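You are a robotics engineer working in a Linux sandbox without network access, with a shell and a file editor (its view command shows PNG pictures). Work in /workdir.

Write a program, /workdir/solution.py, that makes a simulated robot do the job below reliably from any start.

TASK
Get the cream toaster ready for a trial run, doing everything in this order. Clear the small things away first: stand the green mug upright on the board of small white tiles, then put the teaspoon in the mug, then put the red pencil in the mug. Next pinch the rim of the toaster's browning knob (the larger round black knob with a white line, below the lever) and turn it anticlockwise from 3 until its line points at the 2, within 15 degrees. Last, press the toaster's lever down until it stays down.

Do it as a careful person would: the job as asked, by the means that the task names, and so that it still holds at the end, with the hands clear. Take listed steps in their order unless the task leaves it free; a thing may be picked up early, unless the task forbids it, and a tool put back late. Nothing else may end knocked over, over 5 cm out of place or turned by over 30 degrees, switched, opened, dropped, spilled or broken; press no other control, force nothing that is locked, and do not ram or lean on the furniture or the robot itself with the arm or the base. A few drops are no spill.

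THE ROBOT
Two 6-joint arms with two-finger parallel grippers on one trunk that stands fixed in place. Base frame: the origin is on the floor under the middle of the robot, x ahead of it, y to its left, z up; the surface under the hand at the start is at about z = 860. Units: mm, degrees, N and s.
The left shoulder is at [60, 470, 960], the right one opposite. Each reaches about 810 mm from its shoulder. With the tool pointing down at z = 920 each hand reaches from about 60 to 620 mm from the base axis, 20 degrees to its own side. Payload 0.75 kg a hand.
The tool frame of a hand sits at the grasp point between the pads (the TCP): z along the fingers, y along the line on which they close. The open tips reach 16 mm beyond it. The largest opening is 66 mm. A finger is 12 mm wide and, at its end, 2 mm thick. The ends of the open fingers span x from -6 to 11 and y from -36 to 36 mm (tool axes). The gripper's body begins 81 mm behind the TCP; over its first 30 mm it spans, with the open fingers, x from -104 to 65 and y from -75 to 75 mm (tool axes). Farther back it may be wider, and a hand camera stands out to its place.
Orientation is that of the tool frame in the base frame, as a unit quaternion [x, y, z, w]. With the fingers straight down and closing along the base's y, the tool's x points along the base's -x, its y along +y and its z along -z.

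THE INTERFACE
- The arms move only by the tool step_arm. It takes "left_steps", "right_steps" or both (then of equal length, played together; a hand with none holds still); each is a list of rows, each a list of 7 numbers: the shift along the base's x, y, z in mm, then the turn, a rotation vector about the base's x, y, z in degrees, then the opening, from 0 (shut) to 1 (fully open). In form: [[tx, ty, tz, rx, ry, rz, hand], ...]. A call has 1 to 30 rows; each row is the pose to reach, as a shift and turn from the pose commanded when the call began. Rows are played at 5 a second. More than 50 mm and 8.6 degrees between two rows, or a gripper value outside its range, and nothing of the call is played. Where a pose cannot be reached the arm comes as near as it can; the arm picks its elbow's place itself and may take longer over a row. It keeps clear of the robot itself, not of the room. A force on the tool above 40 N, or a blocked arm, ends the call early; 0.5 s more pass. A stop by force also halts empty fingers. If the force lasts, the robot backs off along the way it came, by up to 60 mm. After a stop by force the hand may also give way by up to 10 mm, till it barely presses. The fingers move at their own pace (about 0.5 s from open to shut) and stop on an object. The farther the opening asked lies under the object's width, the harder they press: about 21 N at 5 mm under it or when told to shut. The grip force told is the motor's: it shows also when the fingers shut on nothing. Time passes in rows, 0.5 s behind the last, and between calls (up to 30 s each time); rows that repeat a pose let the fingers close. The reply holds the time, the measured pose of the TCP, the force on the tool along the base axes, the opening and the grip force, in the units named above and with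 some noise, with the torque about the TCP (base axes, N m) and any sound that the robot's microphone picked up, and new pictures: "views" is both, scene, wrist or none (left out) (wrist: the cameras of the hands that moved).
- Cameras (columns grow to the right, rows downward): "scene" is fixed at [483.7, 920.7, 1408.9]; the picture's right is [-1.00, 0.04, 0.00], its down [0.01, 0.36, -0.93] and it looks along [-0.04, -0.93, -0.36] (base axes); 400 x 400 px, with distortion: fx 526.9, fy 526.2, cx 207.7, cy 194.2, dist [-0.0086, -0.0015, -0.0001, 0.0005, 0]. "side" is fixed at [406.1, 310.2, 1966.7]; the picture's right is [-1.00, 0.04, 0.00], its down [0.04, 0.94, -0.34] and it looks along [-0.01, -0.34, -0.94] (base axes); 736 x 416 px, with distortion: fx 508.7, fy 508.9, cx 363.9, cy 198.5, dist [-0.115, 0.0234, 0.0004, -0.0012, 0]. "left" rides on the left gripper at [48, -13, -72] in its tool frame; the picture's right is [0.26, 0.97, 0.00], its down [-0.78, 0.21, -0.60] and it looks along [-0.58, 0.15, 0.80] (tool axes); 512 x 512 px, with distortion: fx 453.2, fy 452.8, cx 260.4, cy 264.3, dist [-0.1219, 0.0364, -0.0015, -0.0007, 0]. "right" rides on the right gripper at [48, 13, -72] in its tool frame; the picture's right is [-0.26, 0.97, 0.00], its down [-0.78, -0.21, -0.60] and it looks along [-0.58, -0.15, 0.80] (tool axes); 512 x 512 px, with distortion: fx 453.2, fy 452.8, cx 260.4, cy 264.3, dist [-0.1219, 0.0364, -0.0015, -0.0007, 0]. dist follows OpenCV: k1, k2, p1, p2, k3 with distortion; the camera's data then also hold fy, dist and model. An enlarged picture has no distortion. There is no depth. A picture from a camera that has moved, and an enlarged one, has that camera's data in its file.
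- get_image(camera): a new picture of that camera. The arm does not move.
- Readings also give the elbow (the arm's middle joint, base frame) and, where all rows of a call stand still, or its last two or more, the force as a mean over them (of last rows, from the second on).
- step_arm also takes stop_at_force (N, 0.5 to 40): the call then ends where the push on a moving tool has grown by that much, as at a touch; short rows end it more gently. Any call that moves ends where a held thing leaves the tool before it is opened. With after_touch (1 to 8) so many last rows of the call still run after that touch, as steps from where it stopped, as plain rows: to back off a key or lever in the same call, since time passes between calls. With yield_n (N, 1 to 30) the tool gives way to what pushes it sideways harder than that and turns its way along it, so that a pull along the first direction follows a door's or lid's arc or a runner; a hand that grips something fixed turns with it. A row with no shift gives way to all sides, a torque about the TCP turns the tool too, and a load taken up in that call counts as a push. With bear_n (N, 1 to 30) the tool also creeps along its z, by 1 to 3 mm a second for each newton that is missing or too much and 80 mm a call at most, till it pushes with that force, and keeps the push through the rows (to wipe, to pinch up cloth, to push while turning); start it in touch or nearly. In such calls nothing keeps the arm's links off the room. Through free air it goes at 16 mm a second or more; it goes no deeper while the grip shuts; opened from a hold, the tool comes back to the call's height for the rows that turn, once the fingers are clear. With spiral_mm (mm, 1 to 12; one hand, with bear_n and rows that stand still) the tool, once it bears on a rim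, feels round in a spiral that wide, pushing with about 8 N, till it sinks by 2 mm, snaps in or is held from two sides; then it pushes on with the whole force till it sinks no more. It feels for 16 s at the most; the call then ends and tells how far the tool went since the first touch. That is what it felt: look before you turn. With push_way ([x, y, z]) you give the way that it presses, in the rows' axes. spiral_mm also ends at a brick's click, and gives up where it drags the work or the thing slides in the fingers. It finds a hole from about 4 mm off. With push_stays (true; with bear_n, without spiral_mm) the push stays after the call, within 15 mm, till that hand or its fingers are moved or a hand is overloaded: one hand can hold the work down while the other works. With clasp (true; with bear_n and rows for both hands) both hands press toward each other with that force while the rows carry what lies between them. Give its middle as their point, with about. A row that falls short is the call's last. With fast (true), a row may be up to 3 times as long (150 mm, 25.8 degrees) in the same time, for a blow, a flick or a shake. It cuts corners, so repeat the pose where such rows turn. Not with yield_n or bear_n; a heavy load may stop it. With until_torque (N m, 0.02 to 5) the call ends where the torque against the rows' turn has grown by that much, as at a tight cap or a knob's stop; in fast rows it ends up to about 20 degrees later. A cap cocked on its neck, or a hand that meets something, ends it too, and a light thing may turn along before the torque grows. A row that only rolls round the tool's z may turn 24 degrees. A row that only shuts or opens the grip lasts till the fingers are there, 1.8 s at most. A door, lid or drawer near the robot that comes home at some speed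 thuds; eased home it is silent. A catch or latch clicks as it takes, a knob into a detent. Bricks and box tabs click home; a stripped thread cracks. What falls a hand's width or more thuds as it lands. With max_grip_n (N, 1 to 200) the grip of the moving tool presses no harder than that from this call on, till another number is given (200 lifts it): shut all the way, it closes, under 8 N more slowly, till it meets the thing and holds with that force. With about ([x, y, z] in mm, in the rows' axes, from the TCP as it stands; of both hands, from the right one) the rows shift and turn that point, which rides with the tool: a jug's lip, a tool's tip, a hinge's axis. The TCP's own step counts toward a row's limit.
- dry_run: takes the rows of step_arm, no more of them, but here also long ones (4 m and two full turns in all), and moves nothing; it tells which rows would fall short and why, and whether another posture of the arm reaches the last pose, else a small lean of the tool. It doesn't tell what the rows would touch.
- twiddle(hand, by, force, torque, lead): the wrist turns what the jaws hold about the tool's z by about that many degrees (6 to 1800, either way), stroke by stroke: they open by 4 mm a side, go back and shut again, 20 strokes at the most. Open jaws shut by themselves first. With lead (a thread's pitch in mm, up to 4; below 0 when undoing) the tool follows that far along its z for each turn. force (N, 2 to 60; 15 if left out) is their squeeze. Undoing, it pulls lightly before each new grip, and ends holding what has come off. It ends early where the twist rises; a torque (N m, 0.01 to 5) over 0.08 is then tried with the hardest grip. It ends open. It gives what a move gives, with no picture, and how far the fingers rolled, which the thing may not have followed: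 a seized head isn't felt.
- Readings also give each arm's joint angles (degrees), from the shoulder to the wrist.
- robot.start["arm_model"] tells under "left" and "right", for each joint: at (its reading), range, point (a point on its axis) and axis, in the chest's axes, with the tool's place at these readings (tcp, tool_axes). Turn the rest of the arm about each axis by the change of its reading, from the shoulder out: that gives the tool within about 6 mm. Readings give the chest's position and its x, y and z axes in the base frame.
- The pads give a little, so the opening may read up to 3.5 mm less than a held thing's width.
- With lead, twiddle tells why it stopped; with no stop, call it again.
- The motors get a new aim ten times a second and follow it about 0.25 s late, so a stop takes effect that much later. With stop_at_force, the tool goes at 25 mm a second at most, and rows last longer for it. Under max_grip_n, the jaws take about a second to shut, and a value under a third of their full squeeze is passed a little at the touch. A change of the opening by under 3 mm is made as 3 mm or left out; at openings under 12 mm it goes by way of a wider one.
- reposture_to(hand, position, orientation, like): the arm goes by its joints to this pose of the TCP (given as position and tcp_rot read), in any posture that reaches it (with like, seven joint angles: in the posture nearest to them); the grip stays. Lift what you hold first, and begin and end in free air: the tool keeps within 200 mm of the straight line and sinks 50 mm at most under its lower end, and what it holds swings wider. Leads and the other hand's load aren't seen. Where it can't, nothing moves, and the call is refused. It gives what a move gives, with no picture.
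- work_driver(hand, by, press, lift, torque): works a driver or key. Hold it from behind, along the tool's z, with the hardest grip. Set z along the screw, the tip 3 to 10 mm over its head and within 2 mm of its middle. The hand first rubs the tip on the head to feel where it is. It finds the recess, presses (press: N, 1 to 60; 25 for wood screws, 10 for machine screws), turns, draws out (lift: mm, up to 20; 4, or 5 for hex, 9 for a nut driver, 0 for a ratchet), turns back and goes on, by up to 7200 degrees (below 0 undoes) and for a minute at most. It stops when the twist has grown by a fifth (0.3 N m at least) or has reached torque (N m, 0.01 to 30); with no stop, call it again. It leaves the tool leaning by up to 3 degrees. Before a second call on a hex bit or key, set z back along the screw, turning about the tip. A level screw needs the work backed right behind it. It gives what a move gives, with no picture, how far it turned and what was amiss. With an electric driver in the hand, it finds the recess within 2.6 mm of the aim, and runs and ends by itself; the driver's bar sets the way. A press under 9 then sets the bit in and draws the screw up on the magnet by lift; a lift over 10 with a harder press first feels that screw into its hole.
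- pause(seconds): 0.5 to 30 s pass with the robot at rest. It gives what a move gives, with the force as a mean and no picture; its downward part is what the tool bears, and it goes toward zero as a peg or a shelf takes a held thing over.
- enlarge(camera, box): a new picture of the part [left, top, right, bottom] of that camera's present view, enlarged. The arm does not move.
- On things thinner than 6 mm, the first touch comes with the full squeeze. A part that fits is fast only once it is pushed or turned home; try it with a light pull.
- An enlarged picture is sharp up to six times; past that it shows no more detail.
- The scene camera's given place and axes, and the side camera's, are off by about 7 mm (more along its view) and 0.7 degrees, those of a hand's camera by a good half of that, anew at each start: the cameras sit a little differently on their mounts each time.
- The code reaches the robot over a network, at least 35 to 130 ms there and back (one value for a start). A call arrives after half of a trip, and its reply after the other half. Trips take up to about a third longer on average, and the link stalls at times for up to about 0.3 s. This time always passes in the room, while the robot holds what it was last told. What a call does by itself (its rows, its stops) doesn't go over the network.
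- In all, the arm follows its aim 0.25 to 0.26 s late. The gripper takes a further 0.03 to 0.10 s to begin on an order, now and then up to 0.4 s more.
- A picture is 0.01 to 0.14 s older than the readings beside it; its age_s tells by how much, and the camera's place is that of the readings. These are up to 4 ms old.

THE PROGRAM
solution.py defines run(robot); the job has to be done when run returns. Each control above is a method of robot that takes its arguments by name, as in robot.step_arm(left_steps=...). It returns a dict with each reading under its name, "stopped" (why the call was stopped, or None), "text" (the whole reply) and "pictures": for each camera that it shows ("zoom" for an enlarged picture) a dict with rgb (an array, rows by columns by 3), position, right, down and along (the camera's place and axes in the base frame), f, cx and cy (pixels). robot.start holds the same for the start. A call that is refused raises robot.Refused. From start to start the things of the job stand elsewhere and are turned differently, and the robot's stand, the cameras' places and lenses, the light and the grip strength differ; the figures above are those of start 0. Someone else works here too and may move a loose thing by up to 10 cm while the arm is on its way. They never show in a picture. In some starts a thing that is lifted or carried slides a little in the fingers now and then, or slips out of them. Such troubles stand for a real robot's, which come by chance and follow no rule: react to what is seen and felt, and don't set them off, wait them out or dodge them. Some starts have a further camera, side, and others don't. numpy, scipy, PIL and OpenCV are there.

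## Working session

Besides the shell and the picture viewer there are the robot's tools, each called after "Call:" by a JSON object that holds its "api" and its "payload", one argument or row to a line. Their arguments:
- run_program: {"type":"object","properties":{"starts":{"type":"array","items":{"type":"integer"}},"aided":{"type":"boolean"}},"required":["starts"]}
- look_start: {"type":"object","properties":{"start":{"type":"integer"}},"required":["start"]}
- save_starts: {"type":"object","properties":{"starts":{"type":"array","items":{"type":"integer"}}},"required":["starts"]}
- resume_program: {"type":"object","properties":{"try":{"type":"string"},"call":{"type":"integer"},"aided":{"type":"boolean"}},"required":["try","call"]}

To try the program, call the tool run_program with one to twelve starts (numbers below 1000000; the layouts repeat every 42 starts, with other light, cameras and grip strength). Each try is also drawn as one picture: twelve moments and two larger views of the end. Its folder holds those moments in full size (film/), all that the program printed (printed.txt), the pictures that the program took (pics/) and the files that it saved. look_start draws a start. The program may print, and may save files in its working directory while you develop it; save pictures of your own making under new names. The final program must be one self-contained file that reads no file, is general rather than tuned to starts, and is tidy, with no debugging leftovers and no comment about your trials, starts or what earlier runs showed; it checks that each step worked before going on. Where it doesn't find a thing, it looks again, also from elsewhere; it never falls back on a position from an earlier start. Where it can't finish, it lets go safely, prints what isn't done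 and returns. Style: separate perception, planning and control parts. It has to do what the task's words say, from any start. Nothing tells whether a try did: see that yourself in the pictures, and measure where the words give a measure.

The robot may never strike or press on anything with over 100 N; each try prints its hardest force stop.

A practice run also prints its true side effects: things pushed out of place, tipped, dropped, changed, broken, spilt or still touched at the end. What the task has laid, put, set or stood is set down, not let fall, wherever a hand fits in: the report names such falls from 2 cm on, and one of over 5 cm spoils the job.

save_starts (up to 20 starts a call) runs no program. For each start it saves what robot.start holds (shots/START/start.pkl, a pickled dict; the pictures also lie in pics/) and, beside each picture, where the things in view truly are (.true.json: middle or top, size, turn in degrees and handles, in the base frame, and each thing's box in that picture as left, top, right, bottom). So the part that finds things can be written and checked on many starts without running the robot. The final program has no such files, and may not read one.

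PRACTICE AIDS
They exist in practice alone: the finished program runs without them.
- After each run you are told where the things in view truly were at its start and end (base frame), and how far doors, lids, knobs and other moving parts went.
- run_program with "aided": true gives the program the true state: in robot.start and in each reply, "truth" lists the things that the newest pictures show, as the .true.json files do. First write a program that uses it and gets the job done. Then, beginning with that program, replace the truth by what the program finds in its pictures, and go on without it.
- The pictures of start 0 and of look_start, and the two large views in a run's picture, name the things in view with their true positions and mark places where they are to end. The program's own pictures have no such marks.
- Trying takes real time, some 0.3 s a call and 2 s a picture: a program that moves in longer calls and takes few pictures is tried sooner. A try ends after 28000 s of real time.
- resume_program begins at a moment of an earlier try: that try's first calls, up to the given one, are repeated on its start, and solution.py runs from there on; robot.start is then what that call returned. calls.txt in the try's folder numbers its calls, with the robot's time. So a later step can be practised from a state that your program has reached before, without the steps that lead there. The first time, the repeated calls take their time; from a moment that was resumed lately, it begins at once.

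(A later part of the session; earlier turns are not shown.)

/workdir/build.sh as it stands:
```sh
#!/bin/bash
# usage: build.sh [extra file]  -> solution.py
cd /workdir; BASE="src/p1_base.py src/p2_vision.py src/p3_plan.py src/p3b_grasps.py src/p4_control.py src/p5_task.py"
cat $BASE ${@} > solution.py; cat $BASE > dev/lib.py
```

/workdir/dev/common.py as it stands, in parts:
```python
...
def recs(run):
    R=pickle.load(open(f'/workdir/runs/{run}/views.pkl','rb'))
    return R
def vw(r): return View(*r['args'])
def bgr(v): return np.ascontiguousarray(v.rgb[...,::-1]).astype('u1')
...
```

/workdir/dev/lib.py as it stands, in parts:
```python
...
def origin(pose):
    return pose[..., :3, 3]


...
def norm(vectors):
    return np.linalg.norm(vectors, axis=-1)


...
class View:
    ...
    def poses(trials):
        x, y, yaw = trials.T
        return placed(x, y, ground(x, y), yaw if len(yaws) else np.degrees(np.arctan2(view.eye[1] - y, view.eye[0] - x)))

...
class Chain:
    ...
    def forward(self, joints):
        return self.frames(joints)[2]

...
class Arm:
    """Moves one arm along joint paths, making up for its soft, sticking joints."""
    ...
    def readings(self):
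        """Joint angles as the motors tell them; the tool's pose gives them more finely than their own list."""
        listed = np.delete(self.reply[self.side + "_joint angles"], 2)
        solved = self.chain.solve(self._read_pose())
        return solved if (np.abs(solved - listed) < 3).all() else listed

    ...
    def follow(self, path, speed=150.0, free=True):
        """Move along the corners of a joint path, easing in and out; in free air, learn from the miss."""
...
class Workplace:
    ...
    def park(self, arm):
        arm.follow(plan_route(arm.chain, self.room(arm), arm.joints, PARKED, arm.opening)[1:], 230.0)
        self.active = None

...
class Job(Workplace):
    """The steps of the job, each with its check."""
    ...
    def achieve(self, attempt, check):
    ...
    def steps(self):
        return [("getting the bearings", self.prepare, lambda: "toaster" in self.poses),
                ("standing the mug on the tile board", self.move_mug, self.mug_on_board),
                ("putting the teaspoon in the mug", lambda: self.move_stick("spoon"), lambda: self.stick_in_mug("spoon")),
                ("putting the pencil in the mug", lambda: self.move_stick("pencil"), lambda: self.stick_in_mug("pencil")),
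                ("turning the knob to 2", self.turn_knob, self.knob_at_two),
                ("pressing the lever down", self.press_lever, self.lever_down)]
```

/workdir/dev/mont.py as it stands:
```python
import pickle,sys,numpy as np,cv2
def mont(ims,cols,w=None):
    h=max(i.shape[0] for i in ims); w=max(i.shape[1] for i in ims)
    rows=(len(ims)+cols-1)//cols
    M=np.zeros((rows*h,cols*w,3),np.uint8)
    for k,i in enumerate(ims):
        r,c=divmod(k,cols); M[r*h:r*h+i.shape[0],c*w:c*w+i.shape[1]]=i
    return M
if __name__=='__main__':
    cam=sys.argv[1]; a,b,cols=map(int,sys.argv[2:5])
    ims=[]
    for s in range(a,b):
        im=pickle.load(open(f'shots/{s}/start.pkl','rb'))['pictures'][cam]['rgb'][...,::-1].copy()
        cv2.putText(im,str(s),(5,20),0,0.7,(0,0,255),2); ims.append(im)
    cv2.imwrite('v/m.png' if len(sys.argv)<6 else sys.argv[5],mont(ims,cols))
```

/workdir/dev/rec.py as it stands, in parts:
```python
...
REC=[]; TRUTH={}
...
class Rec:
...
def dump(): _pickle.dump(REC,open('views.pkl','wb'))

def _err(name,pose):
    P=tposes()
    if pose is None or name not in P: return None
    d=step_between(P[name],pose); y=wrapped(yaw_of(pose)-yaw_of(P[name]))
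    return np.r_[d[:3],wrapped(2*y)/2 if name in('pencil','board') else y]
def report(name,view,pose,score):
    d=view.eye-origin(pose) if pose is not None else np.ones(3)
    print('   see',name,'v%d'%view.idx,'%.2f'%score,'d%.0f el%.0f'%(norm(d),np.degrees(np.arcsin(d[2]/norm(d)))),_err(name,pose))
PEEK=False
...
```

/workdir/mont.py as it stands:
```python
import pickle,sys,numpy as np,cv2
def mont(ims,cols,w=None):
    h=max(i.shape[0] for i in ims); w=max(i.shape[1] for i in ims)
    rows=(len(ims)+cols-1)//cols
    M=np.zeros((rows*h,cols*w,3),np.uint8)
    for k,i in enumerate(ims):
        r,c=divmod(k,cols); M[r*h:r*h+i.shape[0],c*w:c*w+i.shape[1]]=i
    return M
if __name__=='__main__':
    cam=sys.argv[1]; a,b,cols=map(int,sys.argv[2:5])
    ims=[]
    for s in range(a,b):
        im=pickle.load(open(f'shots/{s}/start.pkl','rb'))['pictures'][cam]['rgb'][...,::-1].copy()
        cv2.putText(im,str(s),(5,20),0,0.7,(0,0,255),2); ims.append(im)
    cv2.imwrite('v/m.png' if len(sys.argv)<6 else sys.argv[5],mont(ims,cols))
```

View /workdir/v/a.png

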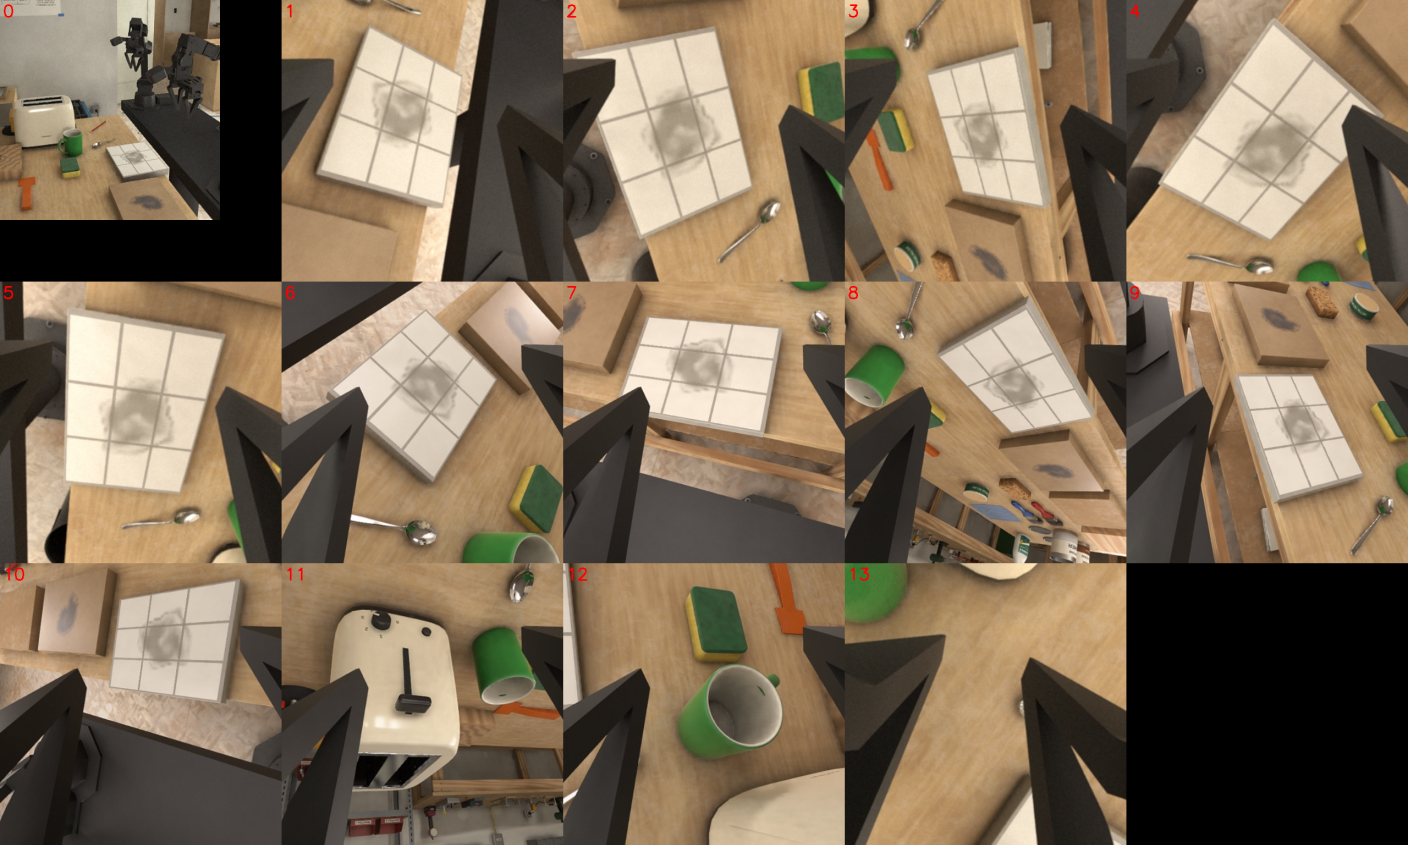

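```bash
cd /workdir/dev; cat >> rec.py <<'E'
_av=Arm.view
def _view(s,*a,**k):
    v=_av(s,*a,**k); v.side=s.side; REC[v.idx].update(side=s.side,readings=s.readings,offsets=s.chain.offsets.copy(),mount=s.chain.mount,nominal=s.chain.nominal_mount,width=s.width); return v
Arm.view=_view
E
sed -i "s/print('   see',name,'v%d'%view.idx,/print('   see',name,'v%d%s'%(view.idx,getattr(view,'side','s')[0]),/" rec.py
cat > x6.py <<'E'
def run(robot):
    global PEEK; PEEK=True
    robot=Rec(robot); job=Job(robot)
    try:
        for what,attempt,check in job.steps():
            print('==',what,robot.n,robot.t)
            if not job.achieve(attempt,check): print('FAILED'); break
            if 'bear' in what: print('   board',_err('board',job.poses['board']),[a.chain.offsets for a in job.arms])
        job.park(job.active); print('end',robot.n,robot.t)
    except Setback as x: print('SETBACK',x)
    finally: dump()
E
cd ..; ./build.sh dev/rec.py dev/x6.py
```

```text
(no output)
```

Call:
{"api": "run_program", "payload": {
  "starts": [6,18],
  "aided": true
}}

```text
start 6: the program ran to its end; ended at 145 s after 56 calls; force stops 3, the hardest at 40 N; side effects: none; picture: runs/010_start6/film.png
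truly, at the start (base frame, mm): mug middle [602.0, 82.0, 907.0], turned 29.0 degrees; tile sample board middle [359.0, 217.0, 871.0], turned -88.0 degrees; teaspoon middle [438.0, 23.0, 867.0], turned 25.0 degrees; pencil middle [422.0, -166.0, 864.0], turned 47.0 degrees; toaster browning dial middle [552.0, -120.0, 898.0], turned to 100.0 degrees (shut 0.0, open 250.0); toaster lever middle [661.0, -90.0, 986.0], slid to -0.0 (shut 0.0, open 76.0); marked panel middle [420.0, 500.0, 875.0], turned -90.0 degrees; toaster cancel button middle [555.0, -60.0, 898.0], slid to -0.0 (shut 0.0, open 2.0)
truly, at the end (base frame, mm): mug middle [602.0, 82.0, 907.0], turned 29.0 degrees; tile sample board middle [359.0, 217.0, 871.0], turned -88.0 degrees; teaspoon middle [438.0, 23.0, 867.0], turned 25.0 degrees; pencil middle [422.0, -166.0, 864.0], turned 47.0 degrees; toaster browning dial middle [552.0, -120.0, 898.0], turned to 100.0 degrees (shut 0.0, open 250.0); toaster lever middle [661.0, -90.0, 986.0], slid to -0.0 (shut 0.0, open 76.0); grout sponge middle [620.0, 210.0, 876.0]; toaster cancel button middle [555.0, -60.0, 898.0], slid to -0.0 (shut 0.0, open 2.0); toaster middle [692.0, -90.0, 955.0], turned -90.0 degrees; plastic spreader middle [780.0, 308.0, 868.0], turned -90.0 degrees; dented board middle [870.0, 110.0, 882.0], turned -90.0 degrees; marked panel middle [420.0, 500.0, 875.0], turned -90.0 degrees
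truly, parts that move: toaster browning dial turns from 0 (shut) to 250 (open) degrees: 100 at the start, 100 to 100 on the way, 100 at the end; toaster lever slides from 0 (shut) to 76 (open) mm: -0 at the start, -0 to -0 on the way, -0 at the end; toaster cancel button slides from 0 (shut) to 2 (open) mm: -0 at the start, -0 to -0 on the way, -0 at the end; vacuum lifter plunger slides from 0 (shut) to 20 (open) mm: -0 at the start, -0 to -0 on the way, -0 at the end
== getting the bearings 0 0
   hint board 0 0.91
   hint toaster 0 0.88
   see toaster v11r 0.72 d355 el53 [-0.2  6.4  0.   0.5]
   board [-1.8  3.7  0.   0.5] [array([-1.3, -0.2,  0.5,  1.5,  0.7,  0.3]), array([ 2.4,  0.2, -0.1, -4. , -2.8, -1.4])]
== standing the mug on the tile board 32 98.7
   hint mug 0 0.62
   see mug v12r 0.77 d303 el65 [0.5 7.8 0.  0.3]
  plan carry the mug left 36
   see mug v13l 0.19 d223 el84 [  0.5   6.    0.  -73.6]
Setback: the mug is no longer where it was.
   see mug v14l 0.68 d297 el66 [ 1.6  7.6  0.  -0.2]
   !! call 47 step_arm stopped in row 5 (left hand): the force on the tool passed its limit at 40 N (the readings are from after the stop); the commanded pose is now the measured one []
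   hint mug 0 0.62
   !! call 49 step_arm stopped in row 5 (left hand): the force on the tool passed its limit at 40 N (the readings are from after the stop); the commanded pose is now the measured one []
   hint mug 15 0.54
   see mug v16l 0.69 d305 el70 [1.3 8.3 0.  0.2]
  plan carry the mug left 36
   !! call 54 step_arm stopped in row 3 (left hand): the force on the tool passed its limit at 40 N (the readings are from after the stop); the commanded pose is now the measured one []
Setback: the left arm was stopped: stopped in row 3 (left hand): the force on the tool passed its limit at 40 N (the readings are from after the stop); the commanded pose is now the measured one.
SETBACK the arm cannot follow a straight line there

start 18: the program ran to its end; ended at 194 s after 90 calls; force stops 0; side effects: none; picture: runs/010_start18/film.png
truly, at the start (base frame, mm): mug middle [613.0, 148.0, 907.0], turned -1.0 degrees; tile sample board middle [380.0, 250.0, 871.0], turned -90.0 degrees; teaspoon middle [344.0, -4.0, 867.0], turned -91.0 degrees; pencil middle [455.0, -239.0, 864.0], turned 76.0 degrees; toaster browning dial middle [511.0, -80.0, 898.0], turned to 100.0 degrees (shut 0.0, open 250.0); toaster lever middle [621.0, -50.0, 986.0], slid to -0.0 (shut 0.0, open 76.0); toaster cancel button middle [515.0, -20.0, 898.0], slid to -0.0 (shut 0.0, open 2.0)
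truly, at the end (base frame, mm): mug middle [613.0, 148.0, 907.0], turned -1.0 degrees; tile sample board middle [380.0, 250.0, 871.0], turned -90.0 degrees; teaspoon middle [344.0, -4.0, 867.0], turned -91.0 degrees; pencil middle [455.0, -239.0, 864.0], turned 76.0 degrees; toaster browning dial middle [511.0, -80.0, 898.0], turned to 100.0 degrees (shut 0.0, open 250.0); toaster lever middle [621.0, -50.0, 986.0], slid to -0.0 (shut 0.0, open 76.0); marked panel middle [380.0, 540.0, 875.0], turned -90.0 degrees; MDF panel middle [380.0, 830.0, 875.0], turned -90.0 degrees
truly, parts that move: toaster browning dial turns from 0 (shut) to 250 (open) degrees: 100 at the start, 100 to 100 on the way, 100 at the end; toaster lever slides from 0 (shut) to 76 (open) mm: -0 at the start, -0 to -0 on the way, -0 at the end; toaster cancel button slides from 0 (shut) to 2 (open) mm: -0 at the start, -0 to -0 on the way, -0 at the end; vacuum lifter plunger slides from 0 (shut) to 20 (open) mm: -0 at the start, -0 to -0 on the way, -0 at the end
== getting the bearings 0 0
   hint board 0 1.0
   hint toaster 0 0.96
   see toaster v11r 0.74 d395 el50 [ 4.5 -1.1  0.  -0.4]
   board [ 4.7 -1.2  0.  -0.4] [array([ 0.2,  0.1,  0.1,  0. , -1.7,  1.1]), array([-0.5, -0.1, -0.1,  1.1, -0.6,  5.4])]
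== standing the mug on the tile board 30 91.4
   hint mug 0 0.68
   see mug v12r 0.71 d358 el60 [ 4.3 -1.8  0.  -0.7]
  plan carry the mug left 28
   see mug v13l 0.25 d232 el83 [ 5.4 -2.5  0.   1.7]
Setback: the mug is no longer where it was.
   see mug v14l 0.68 d302 el71 [ 3.6 -1.2  0.  -0.9]
   see mug v15l 0.77 d302 el73 [ 3.6 -0.6  0.  -1.2]
  plan carry the mug left 28
   see mug v16l 0.25 d231 el84 [ 4.9 -1.9  0.  -2.7]
Setback: the mug is no longer where it was.
   see mug v17l 0.80 d305 el70 [ 4.3 -0.7  0.  -1.8]
   see mug v18l 0.71 d312 el69 [ 4.9  0.1  0.  -2.1]
  plan carry the mug left 28
   see mug v19l 0.28 d232 el84 [ 5.5 -2.5  0.  -0.6]
Setback: the mug is no longer where it was.
   see mug v20l 0.81 d303 el69 [ 4.2 -0.3  0.  -0.4]
   see mug v21l 0.80 d291 el67 [ 4.4 -0.1  0.  -2.8]
  plan carry the mug left 27
   see mug v22l 0.30 d231 el84 [ 5.4 -2.2  0.  -1.6]
Setback: the mug is no longer where it was.
   see mug v23l 0.59 d326 el81 [ 4.9 -0.2  0.  -1.9]
   see mug v24l 0.71 d304 el69 [ 4.5 -2.1  0.   2. ]
  plan carry the mug left 28
   see mug v25l 0.28 d229 el84 [  5.3  -2.2   0.  -29.8]
Setback: the mug is no longer where it was.
   see mug v26l 0.69 d302 el72 [ 5.4 -0.1  0.  -2.3]
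FAILED
end 90 194.2
```

```bash
cd /workdir/dev; python - <<'E'
from common import *
R=recs('010_start6')
for i,r in enumerate(R):
    if 'readings' in r: print(i,r['side'],r['readings'],origin(r['args'][1]))
ims=[]
for run,i in(('010_start6',13),('010_start18',13),('010_start18',25),('010_start6',14)):
    v=vw(recs(run)[i]); im=bgr(v); im[v.valid==0]//=2; ims+= [im,cv2.cvtColor((v.cues['green']*255).astype('u1'),cv2.COLOR_GRAY2BGR)//2+cv2.merge([(v.cues['grey']*120).astype('u1'),0*v.valid,0*v.valid])]
cv2.imwrite('/workdir/v/a.png',cv2.resize(mont(ims,4),None,fx=.7,fy=.7,interpolation=cv2.INTER_AREA))
E
sed -n 40,60p ../runs/010_start6/calls.txt; ls ../runs/010_start6
```

```text
1 left [-7.5  6.1 87.4 54.7 99.3 98.2] [ 461.2  390.8 1196.9]
2 left [ 48.    5.   77.8 -25.3 103.8 -77.6] [ 352.1  274.  1192.4]
3 left [  79.7  -26.   122.8  -55.1   56.8 -150.1] [ 205.2  177.  1178.6]
4 left [104.9 -20.7 107.7 -29.6  98.4  77.1] [  18.8  237.9 1142.3]
5 left [ 106.1  -18.4   98.8  -52.8  105.7 -101.8] [ 115.8  217.9 1264.8]
6 right [ 54.3  30.6  53.3  42.4  53.1 106.9] [ 338.7   73.6 1196.7]
7 right [ 92.3  18.9  69.4 -53.5  83.5 -52.8] [ 159.9  -24.4 1184.9]
8 right [ 27.8  12.   71.6  43.2  90.2 -76. ] [ 401.8 -219.6 1149.6]
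9 right [ 48.  -17.3 117.5  82.8  29.7  68.8] [ 239.2 -136.9 1224. ]
10 right [ 57.1  28.6  54.1  37.5  52.9 125.9] [ 305.4   84.6 1204.5]
11 right [45.9 10.  74.4 -4.4 73.8 16.6] [ 340.4 -157.2 1141.7]
12 right [ 42.1  37.9  51.1  32.9  41.4 106.4] [ 467.9   27.3 1133.9]
13 left [ 35.7  43.2  40.4  14.3  69.8 146.4] [ 561.9   72.2 1081.1]
14 left [ 15.5  50.6  27.4  53.8  88.7 100.2] [ 600.   200.7 1131.5]
16 left [ 18.1  45.3  32.1  46.2  83.5 110.7] [ 597.2  184.8 1146.1]
40 122.9 s step_arm
41 123.0 s get_image
42 124.4 s step_arm
43 126.9 s step_arm
44 129.7 s step_arm
45 131.5 s step_arm
46 131.7 s get_image
47 133.7 s step_arm
48 135.3 s reposture_to
49 137.0 s step_arm
50 137.2 s get_image
51 138.8 s reposture_to
52 140.4 s step_arm
53 140.6 s get_image
54 142.7 s step_arm
55 143.5 s reposture_to
56 144.7 s step_arm
calls.txt
film
film.png
pics
printed.txt
solution.py
views.pkl
```

View /workdir/v/a.png

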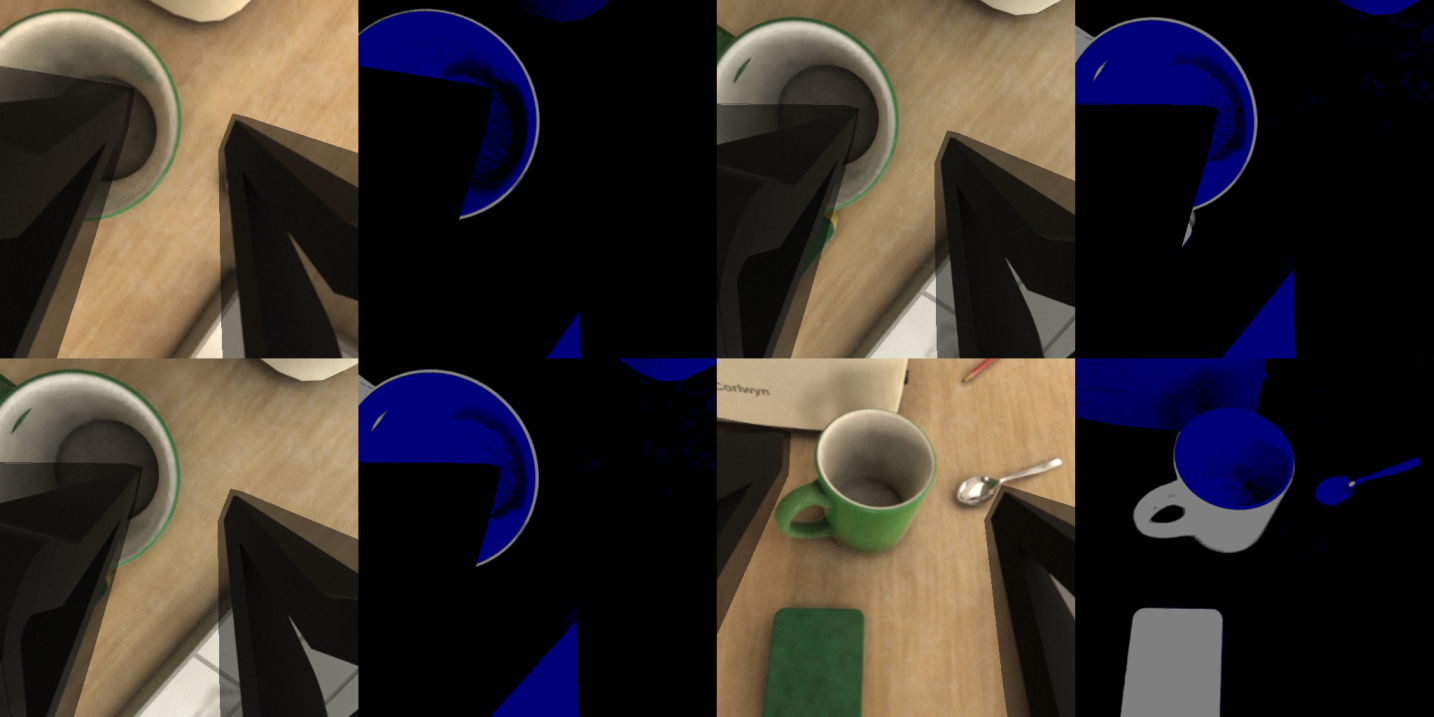

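```bash
cd /workdir/dev; cat > x7.py <<'E'
def run(robot):
    job=Job(robot); L,R=job.arms
    for a in job.arms: job.park(a)
    for a in job.arms:
      out=a.side
      for speed in (200,60):
        for q3 in (44,40,36,32,28):
            q=np.array([5,30-(q3-28)*.5,q3,50,88,100.]); res=''
            for away in ([0,-25,45,0,0,0],[0,-25,0,0,0,0],[0,5,25,0,0,0],[15,-15,20,-50,-30,40]):
                for tag,g in (('i',q),('o',q+away)):
                    try: a.follow(g[None],speed); res+='.'
                    except Setback as x:
                        res+=tag
                        g=q+[0,-15,30,0,0,0]; p=a.chain.forward(g); a.aim=None
                        r=a.reply=robot.reposture_to(hand=a.side,position=origin(p).tolist(),orientation=Rotation.from_matrix(p[:3,:3]).as_quat().tolist(),like=np.insert(g,2,0).tolist())
                        if r['stopped']: res+='!'
                        break
            out+=' %d/%d:%s'%(speed,q3,res)
      print(out); job.park(a)
E
cd ..; ./build.sh dev/x7.py
```

```text
(no output)
```

Call:
{"api": "run_program", "payload": {
  "starts": [6,9],
  "aided": true
}}

```text
start 6: the program ran to its end; ended at 651 s after 166 calls; force stops 0; side effects: none; picture: runs/011_start6/film.png
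truly, at the start (base frame, mm): mug middle [602.0, 82.0, 907.0], turned 29.0 degrees; tile sample board middle [359.0, 217.0, 871.0], turned -88.0 degrees; teaspoon middle [438.0, 23.0, 867.0], turned 25.0 degrees; pencil middle [422.0, -166.0, 864.0], turned 47.0 degrees; toaster browning dial middle [552.0, -120.0, 898.0], turned to 100.0 degrees (shut 0.0, open 250.0); toaster lever middle [661.0, -90.0, 986.0], slid to -0.0 (shut 0.0, open 76.0); marked panel middle [420.0, 500.0, 875.0], turned -90.0 degrees; toaster cancel button middle [555.0, -60.0, 898.0], slid to -0.0 (shut 0.0, open 2.0)
truly, at the end (base frame, mm): mug middle [602.0, 82.0, 907.0], turned 29.0 degrees; tile sample board middle [359.0, 217.0, 871.0], turned -88.0 degrees; teaspoon middle [438.0, 23.0, 867.0], turned 25.0 degrees; pencil middle [422.0, -166.0, 864.0], turned 47.0 degrees; toaster browning dial middle [552.0, -120.0, 898.0], turned to 100.0 degrees (shut 0.0, open 250.0); toaster lever middle [661.0, -90.0, 986.0], slid to -0.0 (shut 0.0, open 76.0); marked panel middle [420.0, 500.0, 875.0], turned -90.0 degrees; MDF panel middle [420.0, 790.0, 875.0], turned -90.0 degrees
truly, parts that move: toaster browning dial turns from 0 (shut) to 250 (open) degrees: 100 at the start, 100 to 100 on the way, 100 at the end; toaster lever slides from 0 (shut) to 76 (open) mm: -0 at the start, -0 to -0 on the way, -0 at the end; toaster cancel button slides from 0 (shut) to 2 (open) mm: -0 at the start, -0 to -0 on the way, -0 at the end; vacuum lifter plunger slides from 0 (shut) to 20 (open) mm: -0 at the start, -0 to -0 on the way, -0 at the end; vacuum release button slides from 0 (shut) to 4 (open) mm: -0 at the start, -0 to -0 on the way, -0 at the end
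left 200/44:........ 200/40:........ 200/36:........ 200/32:........ 200/28:........ 60/44:........ 60/40:........ 60/36:........ 60/32:........ 60/28:........
right 200/44:........ 200/40:........ 200/36:........ 200/32:........ 200/28:........ 60/44:........ 60/40:........ 60/36:........ 60/32:........ 60/28:........

start 9: the program ran to its end; ended at 648 s after 166 calls; force stops 0; side effects: none; picture: runs/011_start9/film.png
truly, at the start (base frame, mm): mug middle [714.0, 221.0, 907.0], turned -74.0 degrees; tile sample board middle [398.0, 342.0, 871.0], turned 64.0 degrees; teaspoon middle [450.0, 111.0, 867.0], turned -172.0 degrees; pencil middle [412.0, -91.0, 864.0], turned 136.0 degrees; toaster browning dial middle [591.0, 20.0, 898.0], turned to 100.0 degrees (shut 0.0, open 250.0); toaster lever middle [700.0, 50.0, 986.0], slid to -0.0 (shut 0.0, open 76.0); toaster cancel button middle [594.0, 80.0, 898.0], slid to -0.0 (shut 0.0, open 2.0)
truly, at the end (base frame, mm): mug middle [714.0, 221.0, 907.0], turned -74.0 degrees; tile sample board middle [398.0, 342.0, 871.0], turned 64.0 degrees; teaspoon middle [450.0, 111.0, 867.0], turned -172.0 degrees; pencil middle [412.0, -91.0, 864.0], turned 136.0 degrees; toaster browning dial middle [591.0, 20.0, 898.0], turned to 100.0 degrees (shut 0.0, open 250.0); toaster lever middle [700.0, 50.0, 986.0], slid to -0.0 (shut 0.0, open 76.0); marked panel middle [459.0, 640.0, 875.0], turned -90.0 degrees
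truly, parts that move: toaster browning dial turns from 0 (shut) to 250 (open) degrees: 100 at the start, 100 to 100 on the way, 100 at the end; toaster lever slides from 0 (shut) to 76 (open) mm: -0 at the start, -0 to -0 on the way, -0 at the end; toaster cancel button slides from 0 (shut) to 2 (open) mm: -0 at the start, -0 to -0 on the way, -0 at the end; vacuum lifter plunger slides from 0 (shut) to 20 (open) mm: -0 at the start, -0 to -0 on the way, -0 at the end; vacuum release button slides from 0 (shut) to 4 (open) mm: -0 at the start, -0 to -0 on the way, -0 at the end
left 200/44:........ 200/40:........ 200/36:........ 200/32:........ 200/28:........ 60/44:........ 60/40:........ 60/36:........ 60/32:........ 60/28:........
right 200/44:........ 200/40:........ 200/36:........ 200/32:........ 200/28:........ 60/44:........ 60/40:........ 60/36:........ 60/32:........ 60/28:........
```

View /workdir/runs/010_start6/film.png

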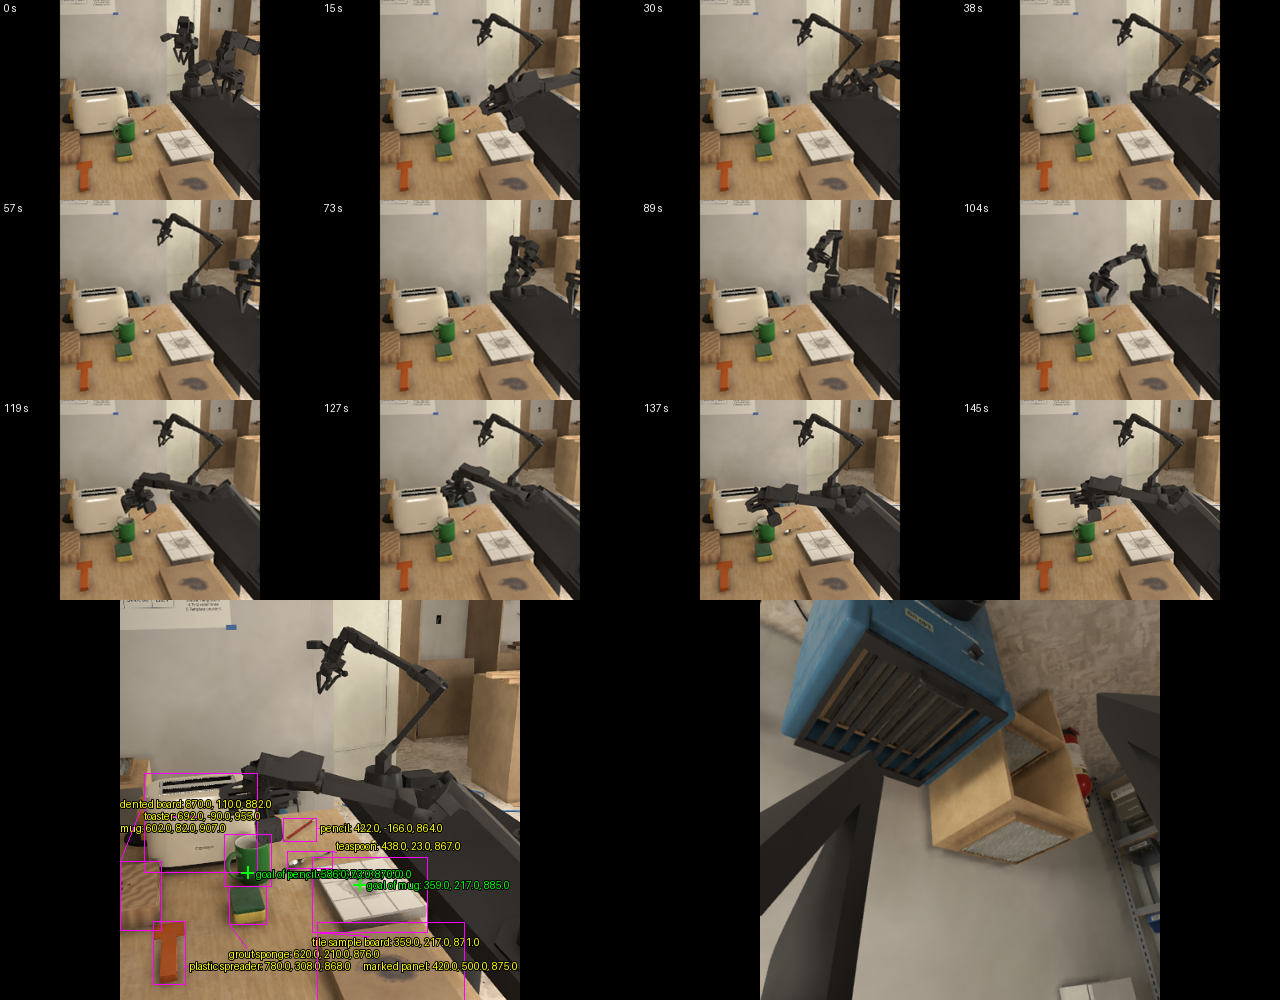

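```bash
cd /workdir/dev; cat > x7.py <<'E'
np.set_printoptions(precision=0,suppress=True,linewidth=200)
def run(robot):
    job=Job(robot); L,R=job.arms
    for a in job.arms: job.park(a)
    a=L
    for speed in (200,50):
        for q3 in (42,36,31,27):
            q=np.array([-5,51-(q3-28)*.5,q3,54,88,100.]); res=''
            for away in ([0,-20,35,0,0,0],[0,-15,0,0,0,0],[0,0,15,0,0,0],[15,-7,12,-40,-20,40]):
                for tag,g in (('i',q),('o',q+away)):
                    try: a.follow(g[None],speed); res+=' %.0f'%norm(np.array(a.reply['left_wrist_force']))
                    except Setback as x:
                        res+=' '+tag+str(a.readings[1:3])
                        g=q+[0,-15,30,0,0,0]; p=a.chain.forward(g); a.aim=None
                        r=a.reply=robot.reposture_to(hand=a.side,position=origin(p).tolist(),orientation=Rotation.from_matrix(p[:3,:3]).as_quat().tolist(),like=np.insert(g,2,0).tolist())
                        if r['stopped']: res+='!'
                        break
            print(speed,q3,res)
E
cd ..; ./build.sh dev/x7.py
```

```text
(no output)
```

Call:
{"api": "run_program", "payload": {
  "starts": [6],
  "aided": true
}}

```text
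start 6: the program ran to its end; ended at 212 s after 91 calls; force stops 12, the hardest at 40 N; side effects: none; picture: runs/012_start6/film.png
truly, at the start (base frame, mm): mug middle [602.0, 82.0, 907.0], turned 29.0 degrees; tile sample board middle [359.0, 217.0, 871.0], turned -88.0 degrees; teaspoon middle [438.0, 23.0, 867.0], turned 25.0 degrees; pencil middle [422.0, -166.0, 864.0], turned 47.0 degrees; toaster browning dial middle [552.0, -120.0, 898.0], turned to 100.0 degrees (shut 0.0, open 250.0); toaster lever middle [661.0, -90.0, 986.0], slid to -0.0 (shut 0.0, open 76.0); marked panel middle [420.0, 500.0, 875.0], turned -90.0 degrees; toaster cancel button middle [555.0, -60.0, 898.0], slid to -0.0 (shut 0.0, open 2.0)
truly, at the end (base frame, mm): mug middle [602.0, 82.0, 907.0], turned 29.0 degrees; tile sample board middle [359.0, 217.0, 871.0], turned -88.0 degrees; teaspoon middle [438.0, 23.0, 867.0], turned 25.0 degrees; pencil middle [422.0, -166.0, 864.0], turned 47.0 degrees; toaster browning dial middle [552.0, -120.0, 898.0], turned to 100.0 degrees (shut 0.0, open 250.0); toaster lever middle [661.0, -90.0, 986.0], slid to -0.0 (shut 0.0, open 76.0); grout sponge middle [620.0, 210.0, 876.0]; plastic spreader middle [780.0, 308.0, 868.0], turned -90.0 degrees; marked panel middle [420.0, 500.0, 875.0], turned -90.0 degrees; sanding block middle [620.0, 640.0, 875.0], turned -90.0 degrees; wood filler tub middle [800.0, 650.0, 880.0], turned -90.0 degrees; dented board middle [870.0, 110.0, 882.0], turned -90.0 degrees
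truly, parts that move: toaster browning dial turns from 0 (shut) to 250 (open) degrees: 100 at the start, 100 to 100 on the way, 100 at the end; toaster lever slides from 0 (shut) to 76 (open) mm: -0 at the start, -0 to -0 on the way, -0 at the end; toaster cancel button slides from 0 (shut) to 2 (open) mm: -0 at the start, -0 to -0 on the way, -0 at the end
200 42  34 25 34 34 10 6 29 33
200 36  28 26 35 o[45. 36.] 36 8 11 36
200 31  3 o[47. 35.] 37 o[48. 29.] 37 11 9 36
200 27  17 28 36 38 4 12 29 o[50. 29.]
50 42  35 23 35 37 19 13 10 29
50 36  37 o[45. 38.] 33 40 28 8 17 o[46. 37.]
50 31  15 o[49. 31.] 10 o[42. 32.] 37 17 15 o[49. 34.]
50 27  10 o[50. 29.] 2 14 4 o[53. 35.] 12 o[49. 31.]
```

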